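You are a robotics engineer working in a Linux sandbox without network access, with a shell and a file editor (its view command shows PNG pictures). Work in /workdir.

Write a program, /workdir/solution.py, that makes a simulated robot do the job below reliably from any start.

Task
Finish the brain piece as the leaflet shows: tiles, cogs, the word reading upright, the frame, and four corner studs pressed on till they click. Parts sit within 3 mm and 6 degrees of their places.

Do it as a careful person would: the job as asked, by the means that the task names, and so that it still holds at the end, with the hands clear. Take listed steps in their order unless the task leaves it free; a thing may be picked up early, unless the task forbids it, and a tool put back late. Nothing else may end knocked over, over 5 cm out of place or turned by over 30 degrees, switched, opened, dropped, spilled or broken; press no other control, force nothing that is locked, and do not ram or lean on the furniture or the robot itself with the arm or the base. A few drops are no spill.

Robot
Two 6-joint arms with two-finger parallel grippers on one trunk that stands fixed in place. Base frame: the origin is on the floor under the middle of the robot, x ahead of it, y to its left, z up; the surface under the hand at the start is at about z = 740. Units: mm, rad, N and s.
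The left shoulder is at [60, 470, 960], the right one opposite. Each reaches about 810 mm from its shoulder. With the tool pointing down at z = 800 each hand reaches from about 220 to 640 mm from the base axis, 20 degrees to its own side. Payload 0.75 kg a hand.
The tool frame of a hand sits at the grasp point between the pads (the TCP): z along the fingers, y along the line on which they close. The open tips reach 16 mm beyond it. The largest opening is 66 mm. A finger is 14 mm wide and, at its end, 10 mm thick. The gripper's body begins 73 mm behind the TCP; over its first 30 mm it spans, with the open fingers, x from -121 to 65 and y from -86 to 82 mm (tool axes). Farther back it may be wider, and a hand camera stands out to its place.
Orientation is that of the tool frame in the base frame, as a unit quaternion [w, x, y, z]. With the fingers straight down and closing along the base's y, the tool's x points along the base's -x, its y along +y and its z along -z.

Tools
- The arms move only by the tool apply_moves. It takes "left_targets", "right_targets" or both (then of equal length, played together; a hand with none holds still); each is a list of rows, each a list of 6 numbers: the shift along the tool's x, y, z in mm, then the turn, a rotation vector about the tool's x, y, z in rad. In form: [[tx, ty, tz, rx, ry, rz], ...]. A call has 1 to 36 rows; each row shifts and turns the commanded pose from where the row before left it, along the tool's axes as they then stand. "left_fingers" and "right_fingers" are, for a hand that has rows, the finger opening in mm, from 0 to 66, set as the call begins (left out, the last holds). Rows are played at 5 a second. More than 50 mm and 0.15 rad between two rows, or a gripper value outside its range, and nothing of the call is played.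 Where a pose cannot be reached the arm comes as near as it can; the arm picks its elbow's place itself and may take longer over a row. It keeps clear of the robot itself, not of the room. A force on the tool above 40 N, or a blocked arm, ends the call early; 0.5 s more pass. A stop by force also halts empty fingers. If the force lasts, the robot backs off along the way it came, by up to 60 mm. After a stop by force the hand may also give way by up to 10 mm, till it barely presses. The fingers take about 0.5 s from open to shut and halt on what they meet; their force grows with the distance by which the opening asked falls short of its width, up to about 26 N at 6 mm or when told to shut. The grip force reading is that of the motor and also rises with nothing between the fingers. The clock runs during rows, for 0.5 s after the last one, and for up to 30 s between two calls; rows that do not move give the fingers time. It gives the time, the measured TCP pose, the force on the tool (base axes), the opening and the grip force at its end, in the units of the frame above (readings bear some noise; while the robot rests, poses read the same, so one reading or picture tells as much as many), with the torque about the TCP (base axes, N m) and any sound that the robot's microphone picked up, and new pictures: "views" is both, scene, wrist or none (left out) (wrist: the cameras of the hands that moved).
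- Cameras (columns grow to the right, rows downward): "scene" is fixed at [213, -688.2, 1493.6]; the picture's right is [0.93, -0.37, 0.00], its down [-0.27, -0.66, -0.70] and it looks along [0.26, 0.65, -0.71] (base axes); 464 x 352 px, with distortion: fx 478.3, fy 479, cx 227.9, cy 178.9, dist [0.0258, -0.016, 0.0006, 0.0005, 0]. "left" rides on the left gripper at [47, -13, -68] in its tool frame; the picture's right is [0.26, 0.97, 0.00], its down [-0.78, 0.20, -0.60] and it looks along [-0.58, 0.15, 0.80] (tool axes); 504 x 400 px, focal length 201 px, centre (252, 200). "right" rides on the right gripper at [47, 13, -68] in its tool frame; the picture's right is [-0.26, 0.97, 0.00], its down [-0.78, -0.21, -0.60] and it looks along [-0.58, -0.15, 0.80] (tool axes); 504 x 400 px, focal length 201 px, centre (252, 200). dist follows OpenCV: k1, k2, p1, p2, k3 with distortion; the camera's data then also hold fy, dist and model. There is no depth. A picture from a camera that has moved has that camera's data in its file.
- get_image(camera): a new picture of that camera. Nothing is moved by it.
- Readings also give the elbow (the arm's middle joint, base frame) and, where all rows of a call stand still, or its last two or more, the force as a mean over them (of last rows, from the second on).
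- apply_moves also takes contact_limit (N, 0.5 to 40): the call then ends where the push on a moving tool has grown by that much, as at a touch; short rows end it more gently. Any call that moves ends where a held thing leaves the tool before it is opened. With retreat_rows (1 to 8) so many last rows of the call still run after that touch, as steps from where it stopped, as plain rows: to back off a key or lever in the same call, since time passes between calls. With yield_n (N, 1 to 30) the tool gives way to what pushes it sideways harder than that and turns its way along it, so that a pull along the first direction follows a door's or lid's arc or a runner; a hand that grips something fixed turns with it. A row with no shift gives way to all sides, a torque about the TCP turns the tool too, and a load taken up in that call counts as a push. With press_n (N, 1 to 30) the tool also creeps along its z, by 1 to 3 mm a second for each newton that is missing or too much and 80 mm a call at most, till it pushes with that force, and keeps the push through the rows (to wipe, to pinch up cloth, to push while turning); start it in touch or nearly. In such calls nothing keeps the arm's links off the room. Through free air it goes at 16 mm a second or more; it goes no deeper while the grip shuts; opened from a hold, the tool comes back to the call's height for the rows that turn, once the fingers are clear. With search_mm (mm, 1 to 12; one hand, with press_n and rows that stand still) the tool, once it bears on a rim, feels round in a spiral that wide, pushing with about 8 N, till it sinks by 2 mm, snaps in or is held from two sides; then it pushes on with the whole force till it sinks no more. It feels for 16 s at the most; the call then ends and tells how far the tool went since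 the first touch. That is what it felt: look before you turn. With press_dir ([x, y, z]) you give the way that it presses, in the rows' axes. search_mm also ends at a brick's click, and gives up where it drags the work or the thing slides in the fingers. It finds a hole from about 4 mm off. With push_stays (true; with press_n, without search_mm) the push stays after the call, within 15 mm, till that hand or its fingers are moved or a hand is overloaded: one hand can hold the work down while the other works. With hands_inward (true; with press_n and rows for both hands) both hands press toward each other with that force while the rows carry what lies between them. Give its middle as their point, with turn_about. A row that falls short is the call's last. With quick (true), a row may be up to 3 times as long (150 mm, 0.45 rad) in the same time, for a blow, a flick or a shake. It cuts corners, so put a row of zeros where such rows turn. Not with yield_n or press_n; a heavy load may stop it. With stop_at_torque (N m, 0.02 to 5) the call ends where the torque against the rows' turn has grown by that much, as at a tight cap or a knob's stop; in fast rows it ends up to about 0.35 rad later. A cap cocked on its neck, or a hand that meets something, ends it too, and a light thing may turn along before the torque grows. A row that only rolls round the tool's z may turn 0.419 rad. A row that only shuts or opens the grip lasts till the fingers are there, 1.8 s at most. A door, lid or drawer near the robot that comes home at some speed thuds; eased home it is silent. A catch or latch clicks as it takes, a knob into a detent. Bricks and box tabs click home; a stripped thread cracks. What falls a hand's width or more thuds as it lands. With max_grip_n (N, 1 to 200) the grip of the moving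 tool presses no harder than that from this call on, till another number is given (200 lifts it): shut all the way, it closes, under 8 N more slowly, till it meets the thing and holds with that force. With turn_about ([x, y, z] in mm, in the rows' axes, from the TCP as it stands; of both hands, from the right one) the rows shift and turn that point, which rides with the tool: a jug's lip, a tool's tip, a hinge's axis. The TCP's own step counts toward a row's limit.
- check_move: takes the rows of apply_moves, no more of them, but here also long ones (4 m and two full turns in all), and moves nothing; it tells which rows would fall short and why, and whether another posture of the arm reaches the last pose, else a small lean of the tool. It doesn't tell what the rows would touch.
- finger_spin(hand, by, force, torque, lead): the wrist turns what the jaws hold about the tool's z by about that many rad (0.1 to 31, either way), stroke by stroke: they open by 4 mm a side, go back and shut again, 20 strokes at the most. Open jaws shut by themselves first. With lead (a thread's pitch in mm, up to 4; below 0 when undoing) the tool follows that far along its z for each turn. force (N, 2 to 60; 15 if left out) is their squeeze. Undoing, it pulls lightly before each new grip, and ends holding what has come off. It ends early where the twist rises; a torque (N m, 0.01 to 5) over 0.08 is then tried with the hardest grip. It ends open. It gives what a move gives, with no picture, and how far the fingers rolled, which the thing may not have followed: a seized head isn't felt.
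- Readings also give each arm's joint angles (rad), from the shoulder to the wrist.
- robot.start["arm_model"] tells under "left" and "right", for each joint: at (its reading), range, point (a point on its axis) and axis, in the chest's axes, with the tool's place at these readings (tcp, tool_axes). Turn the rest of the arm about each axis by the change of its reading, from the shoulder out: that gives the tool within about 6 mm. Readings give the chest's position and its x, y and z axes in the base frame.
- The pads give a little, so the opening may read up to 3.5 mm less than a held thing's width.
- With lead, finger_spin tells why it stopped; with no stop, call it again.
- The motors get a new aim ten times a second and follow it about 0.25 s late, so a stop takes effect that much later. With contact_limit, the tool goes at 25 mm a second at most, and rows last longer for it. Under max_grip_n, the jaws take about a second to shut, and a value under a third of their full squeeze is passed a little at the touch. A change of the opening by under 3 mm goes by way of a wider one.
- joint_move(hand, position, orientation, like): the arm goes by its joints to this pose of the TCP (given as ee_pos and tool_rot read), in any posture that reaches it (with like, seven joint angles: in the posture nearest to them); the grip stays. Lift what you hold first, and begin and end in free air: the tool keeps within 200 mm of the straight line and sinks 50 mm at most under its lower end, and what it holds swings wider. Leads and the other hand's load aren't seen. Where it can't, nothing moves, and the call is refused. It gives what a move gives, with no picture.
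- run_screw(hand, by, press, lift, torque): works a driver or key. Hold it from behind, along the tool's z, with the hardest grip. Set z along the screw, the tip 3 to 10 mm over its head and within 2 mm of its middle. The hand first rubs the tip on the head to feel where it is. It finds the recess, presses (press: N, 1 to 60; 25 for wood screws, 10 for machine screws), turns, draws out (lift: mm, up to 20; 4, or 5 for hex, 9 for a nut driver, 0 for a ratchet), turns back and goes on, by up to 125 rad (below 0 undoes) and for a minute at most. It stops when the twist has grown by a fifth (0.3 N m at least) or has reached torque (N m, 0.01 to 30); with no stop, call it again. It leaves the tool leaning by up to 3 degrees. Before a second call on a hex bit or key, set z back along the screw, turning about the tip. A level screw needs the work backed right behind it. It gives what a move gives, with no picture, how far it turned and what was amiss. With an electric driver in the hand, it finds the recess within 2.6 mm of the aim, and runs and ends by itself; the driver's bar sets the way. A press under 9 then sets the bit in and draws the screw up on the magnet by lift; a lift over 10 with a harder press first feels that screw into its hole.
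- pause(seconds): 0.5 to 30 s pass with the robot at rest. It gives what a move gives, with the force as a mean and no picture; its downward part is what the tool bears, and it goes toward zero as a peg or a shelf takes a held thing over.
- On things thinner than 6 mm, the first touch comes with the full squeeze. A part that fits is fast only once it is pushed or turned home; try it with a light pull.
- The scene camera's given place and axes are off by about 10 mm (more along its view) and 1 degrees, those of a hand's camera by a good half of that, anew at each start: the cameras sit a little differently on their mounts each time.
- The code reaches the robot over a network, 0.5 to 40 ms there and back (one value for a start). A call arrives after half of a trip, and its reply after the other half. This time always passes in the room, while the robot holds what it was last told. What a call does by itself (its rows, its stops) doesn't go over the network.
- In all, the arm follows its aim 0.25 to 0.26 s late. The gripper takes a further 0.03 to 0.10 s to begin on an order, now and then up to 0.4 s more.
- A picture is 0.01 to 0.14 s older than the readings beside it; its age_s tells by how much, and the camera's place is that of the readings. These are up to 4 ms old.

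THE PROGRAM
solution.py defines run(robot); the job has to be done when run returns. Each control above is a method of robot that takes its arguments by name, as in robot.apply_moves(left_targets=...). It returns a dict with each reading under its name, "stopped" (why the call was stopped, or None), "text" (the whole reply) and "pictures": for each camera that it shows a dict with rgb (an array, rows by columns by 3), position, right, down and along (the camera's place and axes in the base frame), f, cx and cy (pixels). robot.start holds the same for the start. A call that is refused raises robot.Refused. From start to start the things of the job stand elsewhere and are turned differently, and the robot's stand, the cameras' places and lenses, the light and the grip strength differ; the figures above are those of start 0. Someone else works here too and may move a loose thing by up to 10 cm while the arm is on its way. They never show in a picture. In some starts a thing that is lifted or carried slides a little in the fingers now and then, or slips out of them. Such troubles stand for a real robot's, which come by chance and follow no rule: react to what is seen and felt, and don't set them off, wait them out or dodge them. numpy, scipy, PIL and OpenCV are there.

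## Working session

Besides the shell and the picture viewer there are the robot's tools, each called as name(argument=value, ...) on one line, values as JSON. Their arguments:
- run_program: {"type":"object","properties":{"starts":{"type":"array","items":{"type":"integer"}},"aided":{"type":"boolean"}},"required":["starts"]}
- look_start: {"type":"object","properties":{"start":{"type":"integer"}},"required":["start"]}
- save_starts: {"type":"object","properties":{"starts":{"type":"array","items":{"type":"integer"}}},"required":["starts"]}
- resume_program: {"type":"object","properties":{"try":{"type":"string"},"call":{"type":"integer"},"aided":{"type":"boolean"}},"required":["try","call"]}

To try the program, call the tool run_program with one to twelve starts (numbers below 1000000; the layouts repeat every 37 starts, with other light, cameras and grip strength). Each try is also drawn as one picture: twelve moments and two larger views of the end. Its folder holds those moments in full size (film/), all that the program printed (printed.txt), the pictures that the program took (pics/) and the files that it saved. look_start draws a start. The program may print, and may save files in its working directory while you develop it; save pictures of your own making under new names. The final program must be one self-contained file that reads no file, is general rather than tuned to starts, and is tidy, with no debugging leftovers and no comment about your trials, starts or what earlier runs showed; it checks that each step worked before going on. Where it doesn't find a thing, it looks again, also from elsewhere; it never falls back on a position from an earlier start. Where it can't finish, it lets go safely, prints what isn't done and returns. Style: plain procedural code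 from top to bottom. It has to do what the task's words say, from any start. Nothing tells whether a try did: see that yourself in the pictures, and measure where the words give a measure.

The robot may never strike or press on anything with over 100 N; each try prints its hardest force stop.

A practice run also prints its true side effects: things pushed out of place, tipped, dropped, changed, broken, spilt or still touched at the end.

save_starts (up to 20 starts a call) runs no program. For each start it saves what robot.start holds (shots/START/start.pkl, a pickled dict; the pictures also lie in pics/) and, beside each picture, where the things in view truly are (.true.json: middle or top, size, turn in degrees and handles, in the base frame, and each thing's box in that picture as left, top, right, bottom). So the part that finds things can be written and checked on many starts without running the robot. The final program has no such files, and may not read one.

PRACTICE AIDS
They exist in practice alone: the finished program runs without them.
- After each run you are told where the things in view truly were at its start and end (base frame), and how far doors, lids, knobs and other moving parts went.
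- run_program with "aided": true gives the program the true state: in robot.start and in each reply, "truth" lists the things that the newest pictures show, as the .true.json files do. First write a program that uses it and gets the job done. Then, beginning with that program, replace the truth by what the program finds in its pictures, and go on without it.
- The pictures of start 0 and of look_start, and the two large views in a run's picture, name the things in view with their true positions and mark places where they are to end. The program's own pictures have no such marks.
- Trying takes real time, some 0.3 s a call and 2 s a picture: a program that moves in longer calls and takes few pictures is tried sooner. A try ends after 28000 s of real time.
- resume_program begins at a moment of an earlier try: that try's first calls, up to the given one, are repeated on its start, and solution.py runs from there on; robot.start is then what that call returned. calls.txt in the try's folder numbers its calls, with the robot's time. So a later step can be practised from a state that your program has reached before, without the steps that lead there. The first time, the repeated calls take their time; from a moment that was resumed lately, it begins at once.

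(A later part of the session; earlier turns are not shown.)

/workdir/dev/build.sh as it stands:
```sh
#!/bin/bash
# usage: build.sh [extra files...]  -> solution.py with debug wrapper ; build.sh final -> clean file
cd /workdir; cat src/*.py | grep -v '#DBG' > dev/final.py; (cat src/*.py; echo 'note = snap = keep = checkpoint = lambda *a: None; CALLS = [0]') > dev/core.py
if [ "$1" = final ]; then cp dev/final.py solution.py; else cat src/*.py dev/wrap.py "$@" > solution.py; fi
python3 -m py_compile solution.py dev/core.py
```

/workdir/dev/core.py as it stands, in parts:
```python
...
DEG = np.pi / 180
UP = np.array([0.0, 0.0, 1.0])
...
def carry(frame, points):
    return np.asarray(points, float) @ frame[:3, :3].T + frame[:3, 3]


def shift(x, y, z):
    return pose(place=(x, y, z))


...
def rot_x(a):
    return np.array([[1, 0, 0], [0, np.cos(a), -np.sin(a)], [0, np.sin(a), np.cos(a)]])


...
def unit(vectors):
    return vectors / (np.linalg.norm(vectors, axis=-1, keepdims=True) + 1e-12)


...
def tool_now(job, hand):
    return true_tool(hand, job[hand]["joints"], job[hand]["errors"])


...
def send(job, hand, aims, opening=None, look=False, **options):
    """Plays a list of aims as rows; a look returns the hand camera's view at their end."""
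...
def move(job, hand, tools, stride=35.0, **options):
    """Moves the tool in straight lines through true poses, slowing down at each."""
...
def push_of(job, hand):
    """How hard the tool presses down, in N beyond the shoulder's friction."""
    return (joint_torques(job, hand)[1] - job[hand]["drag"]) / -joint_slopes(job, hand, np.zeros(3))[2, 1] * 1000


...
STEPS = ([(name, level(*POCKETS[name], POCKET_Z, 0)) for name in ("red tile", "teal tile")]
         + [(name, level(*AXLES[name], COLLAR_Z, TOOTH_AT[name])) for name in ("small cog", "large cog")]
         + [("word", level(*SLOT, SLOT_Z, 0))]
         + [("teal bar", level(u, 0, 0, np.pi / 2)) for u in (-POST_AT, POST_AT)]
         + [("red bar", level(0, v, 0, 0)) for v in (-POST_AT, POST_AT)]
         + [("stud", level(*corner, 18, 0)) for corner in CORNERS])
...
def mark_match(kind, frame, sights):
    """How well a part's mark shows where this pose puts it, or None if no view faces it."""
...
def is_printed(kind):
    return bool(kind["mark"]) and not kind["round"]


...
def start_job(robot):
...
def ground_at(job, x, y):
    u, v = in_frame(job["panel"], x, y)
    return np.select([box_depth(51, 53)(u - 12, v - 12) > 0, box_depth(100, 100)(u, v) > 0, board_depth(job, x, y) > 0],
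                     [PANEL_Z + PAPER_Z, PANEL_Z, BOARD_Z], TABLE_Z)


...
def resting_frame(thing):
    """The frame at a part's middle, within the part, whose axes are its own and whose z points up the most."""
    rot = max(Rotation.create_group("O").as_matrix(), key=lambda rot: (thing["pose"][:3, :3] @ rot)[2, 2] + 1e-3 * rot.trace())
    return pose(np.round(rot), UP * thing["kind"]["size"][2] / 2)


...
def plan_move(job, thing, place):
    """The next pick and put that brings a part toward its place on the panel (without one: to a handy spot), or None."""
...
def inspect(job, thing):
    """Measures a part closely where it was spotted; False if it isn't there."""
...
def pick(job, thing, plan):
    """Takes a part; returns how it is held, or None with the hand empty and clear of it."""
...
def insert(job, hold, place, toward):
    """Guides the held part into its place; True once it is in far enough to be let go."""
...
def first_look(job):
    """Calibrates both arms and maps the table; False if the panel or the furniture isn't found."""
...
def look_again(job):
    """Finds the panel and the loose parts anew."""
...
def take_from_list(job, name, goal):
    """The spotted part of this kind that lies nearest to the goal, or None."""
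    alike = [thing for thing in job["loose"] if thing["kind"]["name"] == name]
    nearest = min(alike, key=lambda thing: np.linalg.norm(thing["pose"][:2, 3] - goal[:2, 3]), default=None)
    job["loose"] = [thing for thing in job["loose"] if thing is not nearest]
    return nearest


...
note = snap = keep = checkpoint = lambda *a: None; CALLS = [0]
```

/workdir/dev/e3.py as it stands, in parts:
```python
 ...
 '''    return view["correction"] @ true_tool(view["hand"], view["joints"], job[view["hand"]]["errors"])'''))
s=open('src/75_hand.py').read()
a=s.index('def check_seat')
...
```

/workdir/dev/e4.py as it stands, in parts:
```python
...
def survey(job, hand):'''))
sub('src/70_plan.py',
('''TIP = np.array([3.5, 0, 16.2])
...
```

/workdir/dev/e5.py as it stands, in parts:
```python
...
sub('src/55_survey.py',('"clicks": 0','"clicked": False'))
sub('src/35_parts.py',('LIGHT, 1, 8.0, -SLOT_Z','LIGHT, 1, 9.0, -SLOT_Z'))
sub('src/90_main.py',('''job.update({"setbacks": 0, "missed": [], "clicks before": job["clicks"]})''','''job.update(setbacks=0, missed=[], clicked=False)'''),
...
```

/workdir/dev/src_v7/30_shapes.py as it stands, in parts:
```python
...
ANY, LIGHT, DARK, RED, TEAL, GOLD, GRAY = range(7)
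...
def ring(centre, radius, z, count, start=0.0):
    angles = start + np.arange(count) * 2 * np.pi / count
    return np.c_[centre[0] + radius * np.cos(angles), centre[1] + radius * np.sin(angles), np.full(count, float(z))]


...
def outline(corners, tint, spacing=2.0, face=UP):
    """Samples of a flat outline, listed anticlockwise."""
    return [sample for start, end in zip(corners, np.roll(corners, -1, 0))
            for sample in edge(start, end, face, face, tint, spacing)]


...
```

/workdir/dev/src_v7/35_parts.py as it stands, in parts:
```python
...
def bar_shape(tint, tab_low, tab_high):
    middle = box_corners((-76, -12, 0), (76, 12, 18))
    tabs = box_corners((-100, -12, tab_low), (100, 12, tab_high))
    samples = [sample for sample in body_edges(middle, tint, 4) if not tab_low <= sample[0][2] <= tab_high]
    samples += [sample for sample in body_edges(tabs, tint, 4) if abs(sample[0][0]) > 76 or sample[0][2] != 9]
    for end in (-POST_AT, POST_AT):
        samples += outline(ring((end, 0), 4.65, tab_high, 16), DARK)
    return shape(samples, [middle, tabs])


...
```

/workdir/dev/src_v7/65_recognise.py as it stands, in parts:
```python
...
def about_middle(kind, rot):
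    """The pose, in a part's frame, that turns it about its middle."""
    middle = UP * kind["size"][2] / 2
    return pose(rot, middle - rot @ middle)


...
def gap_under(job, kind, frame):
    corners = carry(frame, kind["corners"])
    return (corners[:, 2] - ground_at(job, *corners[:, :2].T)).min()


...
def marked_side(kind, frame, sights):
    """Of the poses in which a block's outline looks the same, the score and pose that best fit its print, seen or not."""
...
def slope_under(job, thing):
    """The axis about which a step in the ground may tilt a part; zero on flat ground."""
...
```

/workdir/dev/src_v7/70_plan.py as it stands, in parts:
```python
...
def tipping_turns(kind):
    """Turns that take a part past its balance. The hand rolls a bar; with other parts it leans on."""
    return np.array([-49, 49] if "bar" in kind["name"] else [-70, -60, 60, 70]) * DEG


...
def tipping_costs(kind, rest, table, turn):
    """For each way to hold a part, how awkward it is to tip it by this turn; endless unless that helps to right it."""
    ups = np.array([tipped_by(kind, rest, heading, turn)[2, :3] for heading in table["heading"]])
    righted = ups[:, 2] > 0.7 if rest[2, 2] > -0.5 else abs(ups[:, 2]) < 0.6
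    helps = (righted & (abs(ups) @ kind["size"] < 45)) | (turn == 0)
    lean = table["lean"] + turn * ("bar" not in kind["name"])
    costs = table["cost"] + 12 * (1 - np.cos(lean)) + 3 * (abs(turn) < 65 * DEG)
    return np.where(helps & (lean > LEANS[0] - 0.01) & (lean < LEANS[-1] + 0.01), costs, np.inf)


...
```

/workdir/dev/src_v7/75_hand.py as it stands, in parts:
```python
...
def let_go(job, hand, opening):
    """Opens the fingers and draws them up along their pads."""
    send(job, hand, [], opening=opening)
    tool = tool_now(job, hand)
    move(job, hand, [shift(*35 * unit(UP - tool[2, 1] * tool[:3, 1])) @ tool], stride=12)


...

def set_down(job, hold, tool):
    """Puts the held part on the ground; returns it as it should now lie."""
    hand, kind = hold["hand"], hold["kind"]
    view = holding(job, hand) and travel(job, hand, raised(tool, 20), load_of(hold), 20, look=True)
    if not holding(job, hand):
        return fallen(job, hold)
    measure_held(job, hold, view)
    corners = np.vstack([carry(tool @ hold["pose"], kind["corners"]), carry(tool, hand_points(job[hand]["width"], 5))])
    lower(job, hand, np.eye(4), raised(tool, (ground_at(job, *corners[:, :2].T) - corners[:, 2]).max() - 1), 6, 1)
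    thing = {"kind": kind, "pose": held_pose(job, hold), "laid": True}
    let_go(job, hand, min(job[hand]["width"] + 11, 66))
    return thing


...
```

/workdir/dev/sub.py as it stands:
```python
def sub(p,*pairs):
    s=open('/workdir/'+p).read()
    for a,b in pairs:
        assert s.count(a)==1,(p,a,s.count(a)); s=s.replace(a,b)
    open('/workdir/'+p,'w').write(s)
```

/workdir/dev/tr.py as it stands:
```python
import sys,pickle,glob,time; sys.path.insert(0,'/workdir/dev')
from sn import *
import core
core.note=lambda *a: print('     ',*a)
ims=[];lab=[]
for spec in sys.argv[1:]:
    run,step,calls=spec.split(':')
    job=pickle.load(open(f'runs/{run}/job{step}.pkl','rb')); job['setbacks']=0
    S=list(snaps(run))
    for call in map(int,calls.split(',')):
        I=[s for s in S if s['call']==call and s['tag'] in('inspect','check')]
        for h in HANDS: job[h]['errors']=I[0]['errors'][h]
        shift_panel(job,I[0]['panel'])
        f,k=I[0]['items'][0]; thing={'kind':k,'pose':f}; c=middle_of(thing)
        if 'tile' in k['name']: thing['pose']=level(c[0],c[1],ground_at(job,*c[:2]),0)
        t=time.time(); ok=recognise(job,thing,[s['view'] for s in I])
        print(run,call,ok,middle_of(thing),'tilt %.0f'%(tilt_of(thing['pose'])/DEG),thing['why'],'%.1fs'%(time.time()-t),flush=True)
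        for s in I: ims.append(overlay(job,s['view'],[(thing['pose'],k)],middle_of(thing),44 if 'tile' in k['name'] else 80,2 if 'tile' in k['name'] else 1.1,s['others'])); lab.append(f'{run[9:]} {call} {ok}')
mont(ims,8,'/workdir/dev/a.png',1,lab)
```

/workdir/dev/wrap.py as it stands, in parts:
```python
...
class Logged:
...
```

View /workdir/dev/a.png

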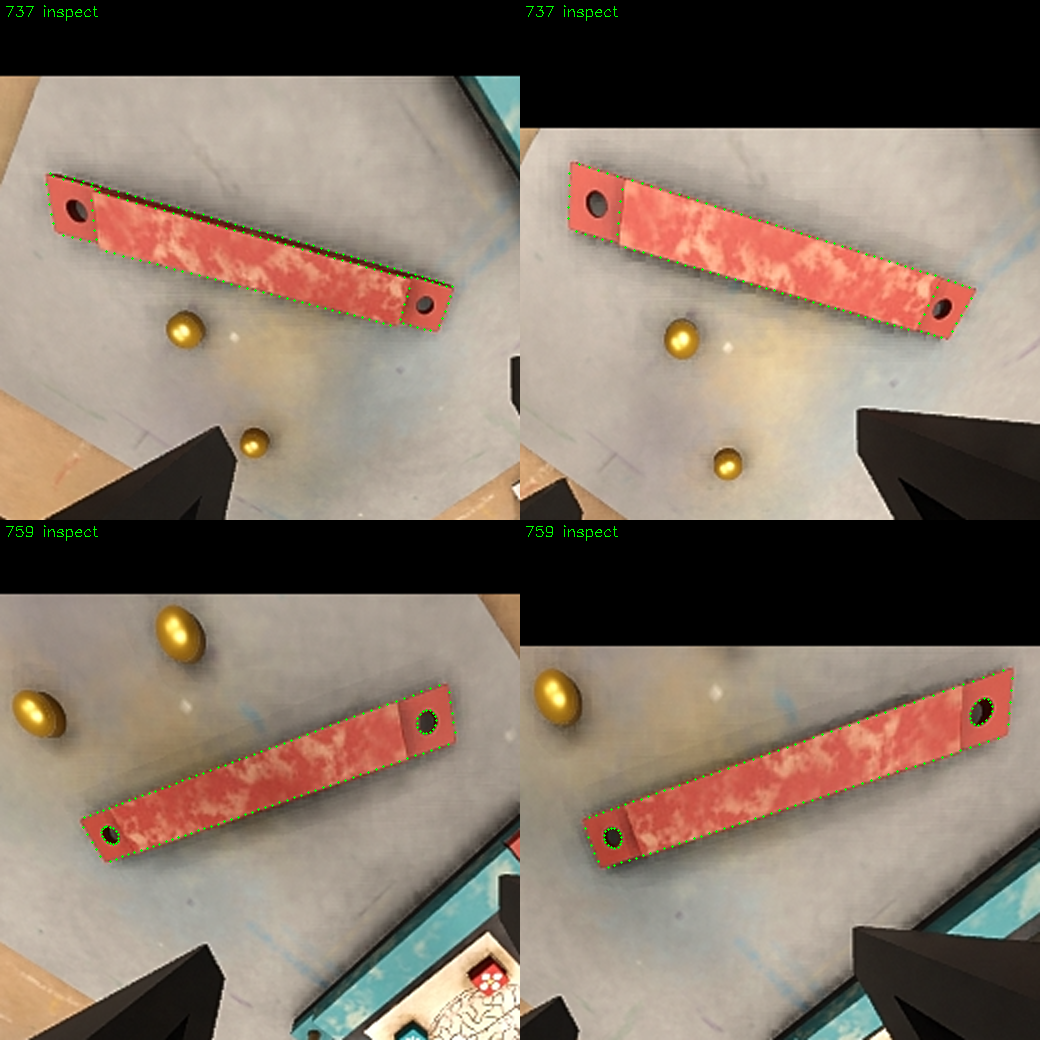

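```bash
cd /workdir; grep -n "def outline" -A14 src/30_shapes.py; grep -n "def ring" -A5 src/*.py; grep -n "def in_frame" -A6 src/*.py; grep -n "def board_depth" -A5 src/*.py; grep -n "gap_under" src/*.py
python3 - <<'E'
import sys; sys.path.insert(0,'dev')
from sub import sub
sub('src/35_parts.py',("""        samples += outline(ring((end, 0), 4.65, tab_high, 16), DARK)
""","""        samples += outline(ring((end, 0), 4.65, tab_high, 16), DARK)
        samples += outline(ring((end, 0), 4.65, tab_low, 16)[::-1], DARK, face=-UP)
"""))
E
```

```text
54:def outline(corners, tint, spacing=2.0, face=UP):
55-    """Samples of a flat outline, listed anticlockwise."""
56-    return [sample for start, end in zip(corners, np.roll(corners, -1, 0))
57-            for sample in edge(start, end, face, face, tint, spacing)]
58-
59-
60-def body_edges(corners, tint, spacing=2.0):
61-    """Samples of all edges of a convex body."""
62-    hull, samples = ConvexHull(corners), []
63-    for index, (triangle, neighbours) in enumerate(zip(hull.simplices, hull.neighbors)):
64-        for apex, neighbour in enumerate(neighbours):
65-            face, other = hull.equations[index, :3], hull.equations[neighbour, :3]
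66-            if neighbour > index and face @ other < 0.9999:
67-                start, end = corners[np.delete(triangle, apex)]
68-                if np.cross(end - start, corners[triangle[apex]] - start) @ face < 0:
src/30_shapes.py:20:def ring(centre, radius, z, count, start=0.0):
src/30_shapes.py-21-    angles = start + np.arange(count) * 2 * np.pi / count
src/30_shapes.py-22-    return np.c_[centre[0] + radius * np.cos(angles), centre[1] + radius * np.sin(angles), np.full(count, float(z))]
src/30_shapes.py-23-
src/30_shapes.py-24-
src/30_shapes.py-25-def rectangle(centre, half_u, half_v, z):
src/60_detect.py:7:def in_frame(frame, x, y):
src/60_detect.py-8-    """Places on the map in a level frame's own axes."""
src/60_detect.py-9-    x, y = x - frame[0, 3], y - frame[1, 3]
src/60_detect.py-10-    return x * frame[0, 0] + y * frame[1, 0], x * frame[0, 1] + y * frame[1, 1]
src/60_detect.py-11-
src/60_detect.py-12-
src/60_detect.py-13-def balance_colours(job, hand, views):
src/60_detect.py:95:def board_depth(job, x, y):
src/60_detect.py-96-    return box_depth(160, 390)(*in_frame(job["board"][0], x, y))
src/60_detect.py-97-
src/60_detect.py-98-
src/60_detect.py-99-def table_depth(job, x, y):
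src/60_detect.py-100-    u, v = in_frame(job["board"][0], x, y)
src/65_recognise.py:26:def gap_under(job, kind, frame):
src/65_recognise.py:36:    return [shift(0, 0, -gap_under(job, kind, frame)) @ frame for frame in frames]
src/65_recognise.py:44:    match, gap = fit["match"] - 0.08 * (fit["pose"][2, 2] < 0.7), gap_under(job, kind, fit["pose"])
src/65_recognise.py:110:    thing["why"] = [(round(f["match"], 2), round(credit(job, kind, f, sights), 2), round(gap_under(job, kind, f["pose"]), 1)) for f in fits]  #DBG
```

```bash
cd /workdir; python3 - <<'E'
import sys; sys.path.insert(0,'dev')
from sub import sub
sub('src/65_recognise.py',("""def gap_under(job, kind, frame):
    corners = carry(frame, kind["corners"])
    return (corners[:, 2] - ground_at(job, *corners[:, :2].T)).min()
""","""def gap_under(job, kind, frame, slack=0.0):
    \"\"\"How near a part's corners come to the ground; at a step within the slack, the lower ground counts.\"\"\"
    corners = carry(frame, kind["corners"]) + ring((0, 0), slack, 0, 6 if slack else 1)[:, None]
    return (corners[..., 2] - ground_at(job, corners[..., 0], corners[..., 1])).max(0).min()
"""),
("""    match, gap = fit["match"] - 0.08 * (fit["pose"][2, 2] < 0.7), gap_under(job, kind, fit["pose"])
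    if is_printed(kind):
        match += 0.4 * (marked_side(kind, fit["pose"], sights)[0] - 0.3)
    if kind["name"] != "stud":
        return match - 0.04 * max(-gap - 2, 0) * (slope_under(job, dict(fit, kind=kind)) == 0).all()
    hole = mark_match(kind, fit["pose"], sights)
    return match + (0 if hole is None else 0.4 * (hole - 0.15)) - 0.04 * max(abs(gap) - 2, 0)
""","""    match, upset = fit["match"], fit["pose"][2, 2] < 0.7
    if kind["name"] == "stud":
        hole, gap = mark_match(kind, fit["pose"], sights), gap_under(job, kind, fit["pose"])
        return match - 0.08 * upset + (0 if hole is None else 0.4 * (hole - 0.15)) - 0.04 * max(abs(gap) - 2, 0)
    if is_printed(kind):
        match += 0.4 * (marked_side(kind, fit["pose"], sights)[0] - 0.3)
    afloat = np.clip(gap_under(job, kind, fit["pose"]) - 3, 0, 3) * ("bar" in kind["name"])
    return match - upset * (0.08 + 0.04 * afloat) - 0.04 * max(-gap_under(job, kind, fit["pose"], 4) - 2, 0)
"""))
sub('src/70_plan.py',("abs(ups[:, 2]) < 0.6","abs(ups[:, 2]) < 0.7"),
("np.array([-49, 49] if","np.array([-50, 50] if"))
sub('src/75_hand.py',("""def set_down(job, hold, tool):
    \"\"\"Puts the held part on the ground; returns it as it should now lie.\"\"\"
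""","""def topple(job, hand):
    \"\"\"Draws a bar that stands on its edge past its balance, with the upper finger of a loose grip.\"\"\"
    send(job, hand, [], opening=job[hand]["width"] + 7)
    tool = tool_now(job, hand)
    away = -unit(tool[2, 1] * tool[:3, 1] * [1, 1, 0])
    move(job, hand, [shift(*28 * away) @ tool], stride=4)
    note("  toppled", tool_now(job, hand)[:3, 3] - tool[:3, 3], push_of(job, hand))  #DBG


def set_down(job, hold, tool):
    \"\"\"Puts the held part on the ground; returns it as it should now lie.\"\"\"
"""),
("""    let_go(job, hand, min(job[hand]["width"] + 11, 66))
    return thing
""","""    opening = min(job[hand]["width"] + 11, 66)
    if abs(tool[2, 1]) > 0.7:
        topple(job, hand)
    let_go(job, hand, opening)
    return thing
"""))
E
dev/build.sh; python3 dev/tr.py 031_start148:8:462,490,513,582,664,686,737,759,854,899,1094,1325 2>&1 | cut -c1-200
```

```text
031_start148 462 True [591.33 -63.9  754.93] tilt 180 [(0.48, np.float64(0.24), np.float64(-8.2)), (0.88, np.float64(0.8), np.float64(-0.5))] 0.6s
031_start148 490 True [ 434.81 -240.32  755.34] tilt 180 [(0.69, np.float64(0.49), np.float64(-6.8)), (0.85, np.float64(0.77), np.float64(0.1))] 0.7s
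031_start148 513 True [ 445.06 -239.58  755.38] tilt 180 [(0.72, np.float64(0.51), np.float64(-7.4)), (0.83, np.float64(0.75), np.float64(-0.0))] 0.7s
031_start148 582 True [ 433.61 -240.49  755.4 ] tilt 180 [(0.68, np.float64(0.52), np.float64(-6.2)), (0.82, np.float64(0.74), np.float64(0.1)), (0.68, np.float64(0.54), np.float64(-5.7))] 1.3s
        STEEP 0.57 -> 0.53
031_start148 664 True [557.8  -52.92 773.66] tilt 180 [(0.48, np.float64(0.48), np.float64(-0.5)), (0.77, np.float64(0.57), np.float64(8.4)), (0.45, np.float64(0.45), np.float64(0.5)), (0.53, np.float
031_start148 686 True [ 445.69 -240.26  755.2 ] tilt 180 [(0.72, np.float64(0.51), np.float64(-7.3)), (0.83, np.float64(0.75), np.float64(0.1))] 0.5s
031_start148 737 True [ 445.55 -264.08  755.23] tilt 180 [(0.64, np.float64(0.45), np.float64(-6.7)), (0.81, np.float64(0.73), np.float64(-0.1))] 0.6s
        STEEP 0.69 -> 0.62
031_start148 759 True [ 458.69 -264.19  755.26] tilt 180 [(0.91, np.float64(0.64), np.float64(-8.8)), (0.77, np.float64(0.69), np.float64(-0.3)), (0.92, np.float64(0.62), np.float64(-9.5))] 8.0s
        STEEP 0.63 -> 0.53
031_start148 854 True [560.11 -49.4  773.75] tilt 180 [(0.52, np.float64(0.52), np.float64(8.3)), (0.83, np.float64(0.63), np.float64(8.4)), (0.52, np.float64(0.52), np.float64(8.3)), (0.53, np.float6
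        STEEP 0.70 -> 0.62
031_start148 899 True [ 445.82 -263.47  755.29] tilt 180 [(0.89, np.float64(0.62), np.float64(-8.8)), (0.78, np.float64(0.7), np.float64(-0.6)), (0.91, np.float64(0.62), np.float64(-9.3))] 8.7s
031_start148 1094 True [ 433.32 -240.25  755.15] tilt 179 [(0.85, np.float64(0.57), np.float64(-9.0)), (0.81, np.float64(0.73), np.float64(-0.3)), (0.89, np.float64(0.61), np.float64(-8.9))] 1.5s
        STEEP 0.69 -> 0.54
031_start148 1325 True [ 432.24 -239.9   755.76] tilt 178 [(0.72, np.float64(0.52), np.float64(-7.0)), (0.77, np.float64(0.69), np.float64(0.3)), (0.72, np.float64(0.56), np.float64(-6.1)), (0.8, np.f
```

```bash
cd /workdir; python3 - <<'E'
import sys; sys.path.insert(0,'dev')
from sub import sub
sub('src/65_recognise.py',("- 0.04 * max(-gap_under(job, kind, fit[\"pose\"], 4) - 2, 0)","- 0.05 * max(-gap_under(job, kind, fit[\"pose\"], 4) - 2, 0)"))
E
cat > dev/flip.py <<'E'

def run(robot):
    robot = Logged(robot); job = start_job(robot)
    first_look(job)
    for name in ("red bar", "teal bar"):
        thing = take_from_list(job, name, job["panel"])
        job.update(setbacks=0, missed=[], clicked=False)
        place = [p for n, p in STEPS if n == name][0]
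        for goal in (-1, 1):
            note("FLIP", name, goal)
            for _ in range(8):
                if not thing or not inspect(job, thing):
                    job["loose"] = []; look_again(job); thing = take_from_list(job, name, job["panel"]); continue
                if resting_frame(thing)[2, 2] * goal > 0.5:
                    note("FLIPPED", name, goal); break
                F = about_middle(thing["kind"], rot_x(np.pi)) if goal < 0 else np.eye(4)
                fake = dict(thing, pose=thing["pose"] @ F)
                plan = plan_move(job, fake, place)
                if not plan: note("NO PLAN"); break
                plan["grasp"] = F @ plan["grasp"]
                note("  plan", plan["hand"], plan["gap"], plan["rough"], "roll %.0f" % (np.arcsin(plan["put"][2, 1]) / DEG), plan["put"][:3, 3])
                hold = pick(job, thing, plan)
                if hold: thing = set_down(job, hold, plan["put"])
                else: job["setbacks"] += 1
        job["loose"].append(thing)
E
dev/build.sh dev/flip.py
```

```text
(no output)
```

run_program(starts=[148,3,20,33], aided=true)

```text
start 148: the program ran to its end; ended at 728 s after 413 calls; force stops 0; side effects: none; picture: runs/032_start148/film.png
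truly, at the start (base frame, mm): mounted brain panel middle [452.0, -50.0, 764.0], turned -90.0 degrees; teal flower tile middle [419.0, 92.0, 754.0], turned -106.0 degrees; red flower tile middle [669.0, -358.0, 749.0], turned 90.0 degrees; large cog middle [470.0, 154.0, 750.0], turned -178.0 degrees; small cog middle [333.0, -280.0, 750.0], turned -97.0 degrees; word block middle [302.0, 85.0, 747.0], turned -69.0 degrees; teal frame bar middle [460.0, 253.0, 755.0], turned -175.0 degrees; red frame bar middle [557.0, -295.0, 755.0], turned -90.0 degrees; teal frame bar middle [537.0, 362.0, 753.0], turned -164.0 degrees; red frame bar middle [405.0, -208.0, 755.0], turned 0.0 degrees; corner stud middle [324.0, 211.0, 751.0], turned 76.0 degrees; corner stud middle [608.0, 229.0, 754.0], turned -93.0 degrees; corner stud middle [505.0, -355.0, 754.0], turned 163.0 degrees; corner stud middle [432.0, -320.0, 754.0], turned 38.0 degrees; gray project board middle [492.0, -50.0, 743.0], turned -90.0 degrees
truly, at the end (base frame, mm): mounted brain panel middle [452.0, -50.0, 764.0], turned -90.0 degrees; teal flower tile middle [419.0, 92.0, 754.0], turned -106.0 degrees; red flower tile middle [669.0, -358.0, 749.0], turned 90.0 degrees; large cog middle [470.0, 154.0, 750.0], turned -178.0 degrees; small cog middle [334.0, -280.0, 750.0], turned -97.0 degrees; word block middle [302.0, 85.0, 747.0], turned -69.0 degrees; teal frame bar middle [471.0, 301.0, 755.0], turned -180.0 degrees; red frame bar middle [557.0, -295.0, 755.0], turned -90.0 degrees; teal frame bar middle [545.0, 357.0, 752.0], turned 176.0 degrees; red frame bar middle [388.0, -258.0, 755.0], turned 60.0 degrees; corner stud middle [324.0, 211.0, 751.0], turned 76.0 degrees; corner stud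 middle [608.0, 229.0, 754.0], turned -93.0 degrees; corner stud middle [505.0, -355.0, 754.0], turned 163.0 degrees; corner stud middle [432.0, -320.0, 754.0], turned 38.0 degrees; gray project board middle [492.0, -50.0, 743.0], turned -90.0 degrees

start 3: the program ran to its end; ended at 774 s after 419 calls; force stops 0; side effects: none; picture: runs/032_start3/film.png
truly, at the start (base frame, mm): mounted brain panel middle [462.0, -8.0, 764.0], turned 164.0 degrees; teal flower tile middle [474.0, 437.0, 754.0], turned 146.0 degrees; red flower tile middle [549.0, -205.0, 754.0], turned 6.0 degrees; large cog middle [363.0, 227.0, 750.0], turned 142.0 degrees; small cog middle [392.0, -171.0, 750.0], turned 123.0 degrees; word block middle [721.0, -243.0, 747.0], turned 132.0 degrees; teal frame bar middle [535.0, 305.0, 755.0], turned -174.0 degrees; red frame bar middle [419.0, -254.0, 755.0], turned -10.0 degrees; teal frame bar middle [477.0, 376.0, 755.0], turned -169.0 degrees; red frame bar middle [615.0, -195.0, 755.0], turned -90.0 degrees; corner stud middle [626.0, 224.0, 754.0], turned 75.0 degrees; corner stud middle [541.0, 483.0, 749.0], turned -165.0 degrees; corner stud middle [298.0, 69.0, 748.0], turned 45.0 degrees; corner stud middle [622.0, -57.0, 754.0], turned 127.0 degrees; gray project board middle [492.0, 50.0, 743.0], turned -90.0 degrees
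truly, at the end (base frame, mm): mounted brain panel middle [462.0, -8.0, 764.0], turned 164.0 degrees; teal flower tile middle [474.0, 437.0, 754.0], turned 146.0 degrees; red flower tile middle [549.0, -205.0, 754.0], turned 6.0 degrees; large cog middle [363.0, 227.0, 750.0], turned 142.0 degrees; small cog middle [392.0, -171.0, 750.0], turned 123.0 degrees; word block middle [721.0, -243.0, 747.0], turned 132.0 degrees; teal frame bar middle [459.0, 310.0, 755.0], turned 179.0 degrees; red frame bar middle [438.0, -261.0, 755.0], turned 0.0 degrees; teal frame bar middle [477.0, 376.0, 755.0], turned -169.0 degrees; red frame bar middle [499.0, -318.0, 755.0], turned -15.0 degrees; corner stud middle [626.0, 224.0, 754.0], turned 75.0 degrees; corner stud middle [541.0, 483.0, 749.0], turned -165.0 degrees; corner stud middle [298.0, 69.0, 748.0], turned 45.0 degrees; corner stud middle [622.0, -57.0, 754.0], turned 127.0 degrees; gray project board middle [492.0, 50.0, 743.0], turned -90.0 degrees; brain piece leaflet middle [762.0, 50.0, 873.0], turned -90.0 degrees

start 20: the program ran to its end; ended at 717 s after 412 calls; force stops 0; side effects: none; picture: runs/032_start20/film.png
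truly, at the start (base frame, mm): mounted brain panel middle [402.0, 0.0, 764.0], turned -90.0 degrees; teal flower tile middle [496.0, 236.0, 754.0], turned -26.0 degrees; red flower tile middle [270.0, -99.0, 751.0], turned -121.0 degrees; large cog middle [266.0, 162.0, 748.0], turned 13.0 degrees; small cog middle [576.0, 32.0, 750.0], turned 41.0 degrees; word block middle [490.0, 168.0, 753.0], turned 5.0 degrees; teal frame bar middle [422.0, 295.0, 755.0], turned 0.0 degrees; red frame bar middle [471.0, -330.0, 755.0], turned -99.0 degrees; teal frame bar middle [499.0, 367.0, 755.0], turned -7.0 degrees; red frame bar middle [565.0, -245.0, 755.0], turned -90.0 degrees; corner stud middle [381.0, 166.0, 754.0], turned 0.0 degrees; corner stud middle [417.0, 241.0, 754.0], turned -36.0 degrees; corner stud middle [528.0, -26.0, 754.0], turned 81.0 degrees; corner stud middle [637.0, -285.0, 748.0], turned -44.0 degrees; gray project board middle [442.0, 0.0, 743.0], turned -90.0 degrees; brain piece leaflet middle [712.0, 0.0, 873.0], turned -90.0 degrees
truly, at the end (base frame, mm): mounted brain panel middle [402.0, 0.0, 764.0], turned -90.0 degrees; teal flower tile middle [496.0, 236.0, 754.0], turned -26.0 degrees; red flower tile middle [270.0, -99.0, 751.0], turned -121.0 degrees; large cog middle [267.0, 162.0, 748.0], turned 13.0 degrees; small cog middle [576.0, 32.0, 750.0], turned 41.0 degrees; word block middle [490.0, 168.0, 753.0], turned 5.0 degrees; teal frame bar middle [446.0, 318.0, 755.0], turned 0.0 degrees; red frame bar middle [471.0, -330.0, 755.0], turned -99.0 degrees; teal frame bar middle [499.0, 367.0, 755.0], turned -7.0 degrees; red frame bar middle [408.0, -250.0, 755.0], turned -151.0 degrees; corner stud middle [381.0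, 166.0, 754.0], turned 0.0 degrees; corner stud middle [417.0, 241.0, 754.0], turned -36.0 degrees; corner stud middle [528.0, -26.0, 754.0], turned 81.0 degrees; corner stud middle [637.0, -285.0, 748.0], turned -44.0 degrees; gray project board middle [442.0, 0.0, 743.0], turned -90.0 degrees; brain piece leaflet middle [712.0, 0.0, 873.0], turned -90.0 degrees

start 33: the program ran to its end; ended at 756 s after 391 calls; force stops 0; side effects: none; picture: runs/032_start33/film.png
truly, at the start (base frame, mm): mounted brain panel middle [402.0, 0.0, 764.0], turned -90.0 degrees; teal flower tile middle [470.0, 173.0, 754.0], turned -92.0 degrees; red flower tile middle [531.0, 111.0, 754.0], turned 100.0 degrees; large cog middle [482.0, 422.0, 744.0], turned -163.0 degrees; small cog middle [361.0, -224.0, 750.0], turned 68.0 degrees; word block middle [580.0, -184.0, 753.0], turned 97.0 degrees; teal frame bar middle [545.0, 280.0, 755.0], turned -169.0 degrees; red frame bar middle [507.0, -245.0, 755.0], turned -90.0 degrees; teal frame bar middle [422.0, 350.0, 755.0], turned 0.0 degrees; red frame bar middle [610.0, -315.0, 754.0], turned -130.0 degrees; corner stud middle [267.0, 205.0, 748.0], turned -129.0 degrees; corner stud middle [541.0, -92.0, 754.0], turned -31.0 degrees; corner stud middle [332.0, -305.0, 754.0], turned 172.0 degrees; corner stud middle [440.0, -250.0, 754.0], turned -70.0 degrees; gray project board middle [442.0, 0.0, 743.0], turned -90.0 degrees
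truly, at the end (base frame, mm): mounted brain panel middle [402.0, 0.0, 764.0], turned -90.0 degrees; teal flower tile middle [470.0, 173.0, 754.0], turned -92.0 degrees; red flower tile middle [531.0, 111.0, 754.0], turned 100.0 degrees; large cog middle [482.0, 422.0, 744.0], turned -163.0 degrees; small cog middle [361.0, -224.0, 750.0], turned 68.0 degrees; word block middle [580.0, -184.0, 753.0], turned 97.0 degrees; teal frame bar middle [443.0, 298.0, 755.0], turned 179.0 degrees; red frame bar middle [468.0, -292.0, 755.0], turned -175.0 degrees; teal frame bar middle [422.0, 350.0, 755.0], turned 0.0 degrees; red frame bar middle [611.0, -315.0, 754.0], turned -130.0 degrees; corner stud middle [267.0, 205.0, 748.0], turned -129.0 degrees; corner stud middle [541.0, -92.0, 754.0], turned -31.0 degrees; corner stud middle [332.0, -305.0, 754.0], turned 172.0 degrees; corner stud middle [440.0, -250.0, 754.0], turned -70.0 degrees; gray project board middle [442.0, 0.0, 743.0], turned -90.0 degrees; brain piece leaflet middle [719.0, 13.0, 873.0], turned -90.0 degrees
```

```bash
cd /workdir; for s in 148 3 20 33; do echo == $s; grep "FLIP\|inspect\|  plan\|toppled\|NO PLAN\|STOP\|HEARD\|ASTRAY\|SURVEY" runs/032_start$s/notes.txt | cut -c1-120; done
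```

```text
== 148
1|3|2 ASTRAY left [ -6.31  38.65   3.72  19.24   4.05 -13.4 ]
3|7|4 ASTRAY right [ 0.21 35.3  10.22 -8.79 -1.62  0.5 ]
28|84|86 SURVEY True [458.32 -54.29] -90.84822288350364 [('teal bar', '0.90', 546, 356), ('teal bar', '0.79', 472, 250),
28|84|86 FLIP red bar -1
30|98|97   inspect red bar True 0.82 [ 408.97 -211.63  755.36] tilt 0 yaw -1 False
30|98|99   plan right 5 False roll 50 [ 407.83 -270.25  773.09]
50|128|132   toppled [ 23.64 -12.37   0.55] 0.5101475345925329
54|138|144   inspect red bar True 0.89 [ 391.52 -259.85  755.63] tilt 1 yaw 60 False
54|138|146   plan right 5 False roll 50 [ 407.83 -270.25  773.09]
73|166|179   toppled [ 22.36 -11.74   0.65] 1.4305626175126631
77|176|190   inspect red bar True 0.88 [ 388.44 -262.11  755.4 ] tilt 0 yaw 60 False
77|176|192   plan right 5 False roll 50 [ 407.83 -270.25  773.09]
98|205|224   toppled [ 22.82 -13.04   1.23] 1.1037094107075165
102|215|237   inspect red bar True 0.88 [ 388.99 -259.65  755.46] tilt 0 yaw 60 False
102|215|239   plan right 5 False roll 50 [ 407.83 -270.25  773.09]
121|244|280   toppled [ 23.1  -13.44   0.73] 1.7981683642975486
125|253|293   inspect red bar True 0.88 [ 390.4  -261.27  755.59] tilt 0 yaw 60 False
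125|253|295   plan right 5 False roll 50 [ 407.83 -270.25  773.09]
138|276|317   inspect red bar True 0.86 [ 390.43 -260.57  755.43] tilt 1 yaw 60 False
138|276|319   plan right 5 False roll 50 [ 407.83 -270.25  773.09]
157|304|348   toppled [ 22.24 -12.02   0.65] 3.252893835481511
161|314|358   inspect red bar True 0.87 [ 388.56 -261.34  755.58] tilt 1 yaw 60 False
161|314|360   plan right 5 False roll 50 [ 407.83 -270.25  773.09]
182|343|389   toppled [ 21.93 -12.61   0.54] 1.5895932886833322
186|353|399   inspect red bar True 0.86 [ 391.38 -259.86  755.83] tilt 1 yaw 60 False
186|353|400   plan right 5 False roll 50 [ 407.83 -270.25  773.09]
206|381|426   toppled [ 23.84 -11.88   0.36] 0.5228001054066247
208|384|429 FLIP red bar 1
210|391|436   inspect red bar True 0.84 [ 391.15 -260.77  755.51] tilt 1 yaw 60 False
210|391|436 FLIPPED red bar 1
210|391|436 FLIP teal bar -1
214|401|444   inspect teal bar True 0.86 [470.74 248.63 754.76] tilt 0 yaw 4 False
214|401|446   plan left 5 False roll 50 [477.5  276.36 773.09]
234|430|475   toppled [  1.97 -25.48   0.41] 2.088653329916374
238|441|484   inspect teal bar True 0.83 [470.7  298.21 754.66] tilt 0 yaw -1 False
238|441|487   plan left 5 False roll 50 [481.5  276.36 773.09]
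258|470|517   toppled [  1.35 -25.67   0.81] 2.3720879060955844
262|481|528   inspect teal bar True 0.82 [478.87 299.55 754.76] tilt 0 yaw 0 False
262|481|531   plan left 5 False roll 50 [477.5  276.36 773.09]
287|515|575   toppled [  0.97 -24.68   0.76] 3.455229983562241
291|526|589   inspect teal bar True 0.82 [469.65 296.06 754.85] tilt 0 yaw -0 False
291|526|591   plan left 5 False roll 50 [481.5  276.36 773.09]
311|554|624   toppled [  2.6  -23.41   0.46] 2.915312804071296
315|565|636   inspect teal bar True 0.82 [480.87 296.39 754.77] tilt 0 yaw 0 False
315|565|639   plan left 5 False roll 50 [477.5  276.36 773.09]
336|596|669   toppled [  1.6  -23.69   0.24] 2.5108757268127793
340|606|678   inspect teal bar True 0.81 [468.99 295.79 754.89] tilt 0 yaw 0 False
340|606|680   plan left 5 False roll 50 [481.5  276.36 773.09]
361|636|716   toppled [  0.04 -25.59   0.14] 0.27512585738180134
365|646|730   inspect teal bar True 0.83 [482.39 294.98 754.96] tilt 0 yaw -0 False
365|646|734   plan left 5 False roll 50 [477.5  276.36 773.09]
385|677|769   toppled [  0.55 -25.27   0.36] 1.676313237495572
389|687|780   inspect teal bar True 0.82 [468.92 295.8  754.71] tilt 0 yaw 0 False
389|687|783   plan left 5 False roll 50 [481.5  276.36 773.09]
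409|718|812   toppled [  1.55 -26.09   0.82] 1.2489670610504302
411|721|816 FLIP teal bar 1
413|728|823   inspect teal bar True 0.83 [482.06 296.8  754.41] tilt 0 yaw -0 False
413|728|823 FLIPPED teal bar 1
== 3
1|3|2 ASTRAY left [-0.85 37.46  9.36 10.87 -2.4  -3.68]
3|7|4 ASTRAY right [  9.56  37.47   5.27 -16.34  -1.23  11.84]
28|83|83 SURVEY True [467.18   3.  ] 165.6016678661975 [('teal bar', '0.92', 474, 388), ('teal bar', '0.89', 534, 318), 
28|83|83 FLIP red bar -1
30|96|92   inspect red bar True 0.87 [ 624.59 -181.06  755.37] tilt 0 yaw 91 False
30|96|94   plan right 5 False roll -50 [ 517.67 -371.61  773.26]
42|111|109 ASTRAY right [ -1.78 -26.34   8.07   3.11   2.92  -6.88]
44|115|114 ASTRAY right [ -83.92  239.72 -179.01   -6.75  305.61 5756.15]
46|119|118 ASTRAY right [-157.69   86.57   74.32  171.51  183.31 -644.86]
46|119|118   toppled [24.36 22.75 37.59] -13.081667424269064
48|124|120 ASTRAY right [-167.36 -185.34  499.08  315.5  -155.37 -713.13]
51|130|131   inspect red bar False 0.31 [ 513.4  -296.48  763.26] tilt 6 yaw 159 False
69|182|180 SURVEY [467.35   3.03] 165.63786853944205 [('teal bar', '0.93', 472, 388), ('teal bar', '0.90', 532, 318), ('
71|190|188   inspect red bar True 0.81 [ 429.14 -243.78  755.18] tilt 1 yaw 171 False
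71|190|190   plan right 5 False roll -50 [ 445.5  -228.36  773.09]
91|219|224   toppled [ 2.49 25.36  0.55] 1.9412847587598592
95|230|241   inspect red bar True 0.83 [ 443.54 -246.98  755.19] tilt 6 yaw -180 False
95|230|243   plan right 5 False roll -50 [ 453.5  -228.36  773.09]
115|265|289   toppled [ 1.94 27.22  0.92] 1.5392696372263726
117|267|291 ASTRAY right [   6.7    48.7  -124.66  -11.58   69.27  -40.4 ]
120|275|300   inspect red bar True 0.90 [ 444.2  -249.1   755.41] tilt 6 yaw 180 False
120|275|303   plan right 5 False roll -50 [ 453.5  -228.36  773.09]
141|306|333   toppled [ 1.42 26.66  0.32] 1.0625806656761958
143|308|336 ASTRAY right [   1.53   45.98 -112.29   -9.22   61.06  -34.45]
146|317|343   inspect red bar True 0.86 [ 446.4  -249.44  755.19] tilt 1 yaw -180 False
146|317|346   plan right 5 False roll -50 [ 453.5  -228.36  773.09]
166|347|375   toppled [ 3.08 25.28  0.57] 0.4583355963116551
168|349|377 ASTRAY right [   3.54   52.93 -132.24  -13.71   77.76  -38.63]
171|357|391   inspect red bar True 0.71 [ 445.74 -247.4   755.3 ] tilt 4 yaw -180 False
171|357|393   plan right 5 False roll -50 [ 453.5  -228.36  773.09]
190|392|422   toppled [ 2.75 23.51  0.34] 2.787184765855603
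192|394|424 ASTRAY right [   6.94   68.72 -168.56  -17.36   96.81  -51.88]
195|402|432   inspect red bar True 0.89 [ 446.12 -248.97  755.44] tilt 6 yaw -179 False
195|402|434   plan right 5 False roll -50 [ 453.5  -228.36  773.09]
215|431|463   toppled [ 2.47 25.5   0.48] 2.5823045421926647
217|434|465 ASTRAY right [  4.26  36.95 -91.3   -9.95  51.57 -31.75]
217|434|465 FLIP red bar 1
220|442|473   inspect red bar True 0.84 [ 447.75 -249.85  754.93] tilt 2 yaw -179 False
220|442|473 FLIPPED red bar 1
220|442|473 FLIP teal bar -1
224|453|482   inspect teal bar True 0.84 [533.08 317.41 754.63] tilt 0 yaw 7 False
224|453|485   plan left 5 False roll 50 [457.5  300.36 773.09]
244|483|513   toppled [  1.86 -25.09   1.  ] 1.501750992219084
248|493|523   inspect teal bar True 0.83 [455.81 320.46 753.78] tilt 0 yaw 0 False
248|493|527   plan left 5 False roll 50 [457.5  300.36 773.09]
269|524|561   toppled [  1.69 -26.18   0.59] 1.5090357188738097
273|535|571   inspect teal bar True 0.84 [455.71 319.79 754.07] tilt 0 yaw -0 False
273|535|575   plan left 5 False roll 50 [457.5  300.36 773.09]
294|565|608   toppled [  1.79 -26.16   0.78] 2.2616634563636415
298|575|620   inspect teal bar True 0.84 [456.97 319.68 754.07] tilt 0 yaw -0 False
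298|575|624   plan left 5 False roll 50 [457.5  300.36 773.09]
319|607|655   toppled [  1.87 -24.8    0.91] 0.008545573077136605
323|617|664   inspect teal bar True 0.83 [457.03 319.97 753.53] tilt 0 yaw 0 False
323|617|666   plan left 5 False roll 50 [457.5  300.36 773.09]
343|645|695   toppled [  1.9  -25.49   0.71] 1.6021731798816394
347|655|707   inspect teal bar True 0.83 [457.06 321.52 753.64] tilt 0 yaw -0 False
347|655|709   plan left 5 False roll 50 [457.5  300.36 773.09]
367|684|746   toppled [ -0.24 -27.48   1.18] 1.1251139500493033
371|694|759   inspect teal bar True 0.84 [455.14 319.77 753.45] tilt 0 yaw 0 False
371|694|762   plan left 5 False roll 50 [457.5  300.36 773.09]
391|723|791   toppled [  1.09 -24.8    0.91] 0.2029713613188664
395|733|801   inspect teal bar True 0.84 [455.26 319.76 753.66] tilt 0 yaw 0 False
395|733|805   plan left 5 False roll 50 [457.5  300.36 773.09]
415|764|835   toppled [  1.44 -25.97   0.49] 0.3896020252826017
417|767|839 FLIP teal bar 1
419|774|846   inspect teal bar True 0.84 [457.39 320.14 753.83] tilt 0 yaw 0 False
419|774|846 FLIPPED teal bar 1
== 20
1|3|2 ASTRAY left [-1.65 33.53 11.81  4.89 -2.52 -2.92]
3|7|4 ASTRAY right [  7.96  41.17   2.71 -15.64  -0.39   6.05]
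28|83|85 SURVEY True [403.89   0.7 ] -89.62288400136579 [('teal bar', '0.92', 424, 296), ('teal bar', '0.90', 498, 370),
28|83|85 FLIP red bar -1
30|96|94   inspect red bar True 0.93 [ 568.65 -242.94  755.43] tilt 0 yaw 90 False
30|96|97   plan right 5 False roll -50 [ 410.67 -226.17  773.09]
51|126|130   toppled [-12.76  24.63   2.07] -2.403229882501929
55|135|141   inspect red bar True 0.87 [ 412.56 -248.5   755.56] tilt 0 yaw 30 False
55|135|144   plan right 5 False roll -50 [ 410.67 -226.17  773.09]
74|163|178   toppled [-12.31  22.22   0.12] 1.025954015181476
78|172|188   inspect red bar True 0.87 [ 411.35 -248.29  754.9 ] tilt 0 yaw 30 False
78|172|192   plan right 5 False roll -50 [ 410.67 -226.17  773.09]
99|202|221   toppled [-14.82  22.97  -0.5 ] -0.18710389989069987
103|212|233   inspect red bar True 0.88 [ 411.28 -248.4   755.26] tilt 0 yaw 30 False
103|212|236   plan right 5 False roll -50 [ 410.67 -226.17  773.09]
122|240|277   toppled [-12.89  21.51   0.53] 1.1747284667373525
126|249|291   inspect red bar True 0.89 [ 414.42 -248.55  755.26] tilt 0 yaw 30 False
126|249|295   plan right 5 False roll -50 [ 410.67 -226.17  773.09]
145|277|324   toppled [-12.7   21.71   0.72] 1.2144741171027864
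149|287|334   inspect red bar True 0.89 [ 412.97 -247.41  755.27] tilt 0 yaw 30 False
149|287|337   plan right 5 False roll -50 [ 410.67 -226.17  773.09]
168|314|365   toppled [-12.39  21.31   0.33] -0.751123004779702
172|325|376   inspect red bar True 0.87 [ 414.16 -249.62  755.02] tilt 0 yaw 31 False
172|325|379   plan right 5 False roll -50 [ 410.67 -226.17  773.09]
191|353|407   toppled [-12.99  22.48   0.33] 0.3194963866780042
195|363|416   inspect red bar True 0.88 [ 413.86 -247.03  755.27] tilt 0 yaw 30 False
195|363|419   plan right 5 False roll -50 [ 410.67 -226.17  773.09]
215|392|446   toppled [-14.36  24.41  -0.28] 0.27098152851182206
217|395|450 FLIP red bar 1
219|402|456   inspect red bar True 0.87 [ 411.42 -249.69  754.79] tilt 0 yaw 29 False
219|402|456 FLIPPED red bar 1
219|402|456 FLIP teal bar -1
223|411|463   inspect teal bar True 0.84 [422.38 295.99 754.99] tilt 0 yaw 0 False
223|411|466   plan left 5 False roll 50 [453.5  300.36 773.09]
243|440|494   toppled [  0.71 -23.64   0.41] 3.1942699189424286
247|450|504   inspect teal bar True 0.82 [446.08 319.67 754.97] tilt 0 yaw -0 False
247|450|505   plan left 5 False roll 50 [453.5  300.36 773.09]
267|478|535   toppled [  0.44 -25.94   0.8 ] 1.5975607799143503
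271|488|546   inspect teal bar True 0.83 [443.23 319.92 755.19] tilt 0 yaw 1 False
271|488|549   plan left 5 False roll 50 [453.5  300.36 773.09]
290|516|585   toppled [  0.35 -26.46   0.51] -0.09924975017932389
294|526|597   inspect teal bar True 0.83 [443.42 320.67 754.87] tilt 0 yaw 1 False
294|526|599   plan left 5 False roll 50 [453.5  300.36 773.09]
313|553|630   toppled [ -0.22 -27.94   0.7 ] -0.39395344640337526
317|563|642   inspect teal bar True 0.83 [444.18 319.88 755.01] tilt 0 yaw 1 False
317|563|644   plan left 5 False roll 50 [453.5  300.36 773.09]
337|592|672   toppled [  1.03 -25.41   1.28] 1.9253841031681507
341|602|681   inspect teal bar True 0.84 [444.36 320.91 754.99] tilt 0 yaw 0 False
341|602|684   plan left 5 False roll 50 [453.5  300.36 773.09]
361|630|719   toppled [  1.74 -24.95   0.39] 3.289291370034895
365|640|732   inspect teal bar True 0.80 [445.41 321.74 754.85] tilt 0 yaw -1 False
365|640|734   plan left 5 False roll 50 [453.5  300.36 773.09]
384|668|768   toppled [  0.83 -25.03   0.2 ] 1.9557195500931341
388|678|779   inspect teal bar True 0.79 [443.41 319.64 754.81] tilt 0 yaw 1 False
388|678|780   plan left 5 False roll 50 [453.5  300.36 773.09]
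408|706|810   toppled [  0.14 -25.74   0.5 ] 1.8263038904703741
410|710|814 FLIP teal bar 1
412|717|820   inspect teal bar True 0.84 [445.88 319.49 754.78] tilt 0 yaw 0 False
412|717|820 FLIPPED teal bar 1
== 33
1|3|2 ASTRAY left [ -8.27  41.64   7.06  15.23  -3.33 -12.2 ]
3|7|4 ASTRAY right [  5.64  32.36   7.04 -10.15   0.59   6.32]
28|82|85 SURVEY True [401.52  -0.75] -90.1357642440525 [('teal bar', '0.90', 424, 350), ('teal bar', '0.88', 546, 278), 
28|82|85 FLIP red bar -1
30|94|93   inspect red bar True 0.83 [ 505.77 -246.26  755.21] tilt 0 yaw 90 False
30|94|98   plan right 5 False roll -50 [ 477.5  -276.36  773.09]
49|126|136   toppled [ 1.33 28.75 -0.1 ] -0.932072060859042
53|136|149   inspect red bar True 0.82 [ 469.12 -297.71  754.82] tilt 0 yaw -0 False
53|136|153   plan right 5 False roll -50 [ 465.5  -300.36  773.09]
73|167|186   toppled [ 1.14 27.68  0.13] 0.625432255240312
77|178|197   inspect red bar True 0.82 [ 456.9  -320.47  754.52] tilt 0 yaw -0 False
77|178|200   plan right 5 False roll -50 [ 465.5  -300.36  773.09]
98|209|233   toppled [-0.45 27.95  0.09] -1.5828355532776173
102|220|243   inspect red bar True 0.80 [ 454.53 -320.76  754.96] tilt 0 yaw -1 False
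102|220|247   plan right 5 False roll -50 [ 465.5  -300.36  773.09]
122|251|290   toppled [ 0.44 27.26  0.21] 0.7453264308817155
126|262|302   inspect red bar True 0.82 [ 458.41 -321.66  753.89] tilt 0 yaw 1 False
126|262|306   plan right 5 False roll -50 [ 465.5  -300.36  773.09]
146|293|338   toppled [ 1.43 25.68  0.03] 1.3267249891124426
150|304|348   inspect red bar True 0.80 [ 456.95 -321.68  754.56] tilt 0 yaw -0 False
150|304|352   plan right 5 False roll -50 [ 465.5  -300.36  773.09]
171|336|382   toppled [ 1.15 26.98  0.02] 0.7059621588591172
175|347|393   inspect red bar True 0.76 [ 457.99 -321.35  754.45] tilt 0 yaw 0 False
175|347|396   plan right 5 False roll -50 [ 465.5  -300.36  773.09]
178|360|412   inspect red bar False 0.15 [ 471.38 -319.63  755.49] tilt 0 yaw -3 False
196|413|454 SURVEY [401.78  -0.71] -90.11351246325604 [('teal bar', '0.91', 424, 352), ('teal bar', '0.90', 544, 278), (
196|413|454 FLIP red bar 1
198|420|460   inspect red bar True 0.80 [ 466.49 -292.64  754.98] tilt 0 yaw 5 False
198|420|460 FLIPPED red bar 1
198|420|460 FLIP teal bar -1
202|431|469   inspect teal bar True 0.76 [545.95 278.12 755.2 ] tilt 1 yaw 11 False
202|431|475   plan left 5 False roll 50 [457.5  276.36 773.09]
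222|463|502   toppled [  1.46 -25.91   0.27] 1.3209255101783022
226|473|512   inspect teal bar True 0.82 [455.87 296.82 754.92] tilt 0 yaw -0 False
226|473|517   plan left 5 False roll 50 [453.5  276.36 773.09]
245|504|548   toppled [  1.65 -26.45   0.4 ] 1.1873929086946997
249|514|559   inspect teal bar True 0.82 [443.79 295.   754.66] tilt 0 yaw 0 False
249|514|564   plan left 5 False roll 50 [453.5  276.36 773.09]
268|546|600   toppled [  1.74 -26.31   0.39] 0.8889626416868833
272|556|610   inspect teal bar True 0.84 [445.17 297.74 755.02] tilt 0 yaw -2 False
272|556|614   plan left 5 False roll 50 [453.5  276.36 773.09]
291|586|647   toppled [  0.62 -27.62   0.38] -0.61781778752121
295|596|656   inspect teal bar True 0.80 [444.23 295.39 754.88] tilt 0 yaw 0 False
295|596|660   plan left 5 False roll 50 [453.5  276.36 773.09]
314|626|685   toppled [  0.43 -27.62   0.57] -0.7585940153890599
318|636|696   inspect teal bar True 0.81 [444.11 293.38 755.03] tilt 0 yaw -0 False
318|636|699   plan left 5 False roll 50 [453.5  276.36 773.09]
339|666|735   toppled [  1.45 -26.22   0.49] -0.24299674976073404
343|676|748   inspect teal bar True 0.80 [444.79 294.52 754.98] tilt 0 yaw -0 False
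343|676|751   plan left 5 False roll 50 [453.5  276.36 773.09]
363|705|784   toppled [  0.65 -25.56   0.65] 1.0825829671147915
367|715|794   inspect teal bar True 0.82 [445.32 295.26 754.71] tilt 0 yaw 0 False
367|715|798   plan left 5 False roll 50 [453.5  276.36 773.09]
387|746|828   toppled [  1.06 -25.37   0.56] 0.8497495310829813
389|749|832 FLIP teal bar 1
391|756|839   inspect teal bar True 0.82 [443.29 296.44 754.75] tilt 0 yaw -1 False
391|756|839 FLIPPED teal bar 1
```

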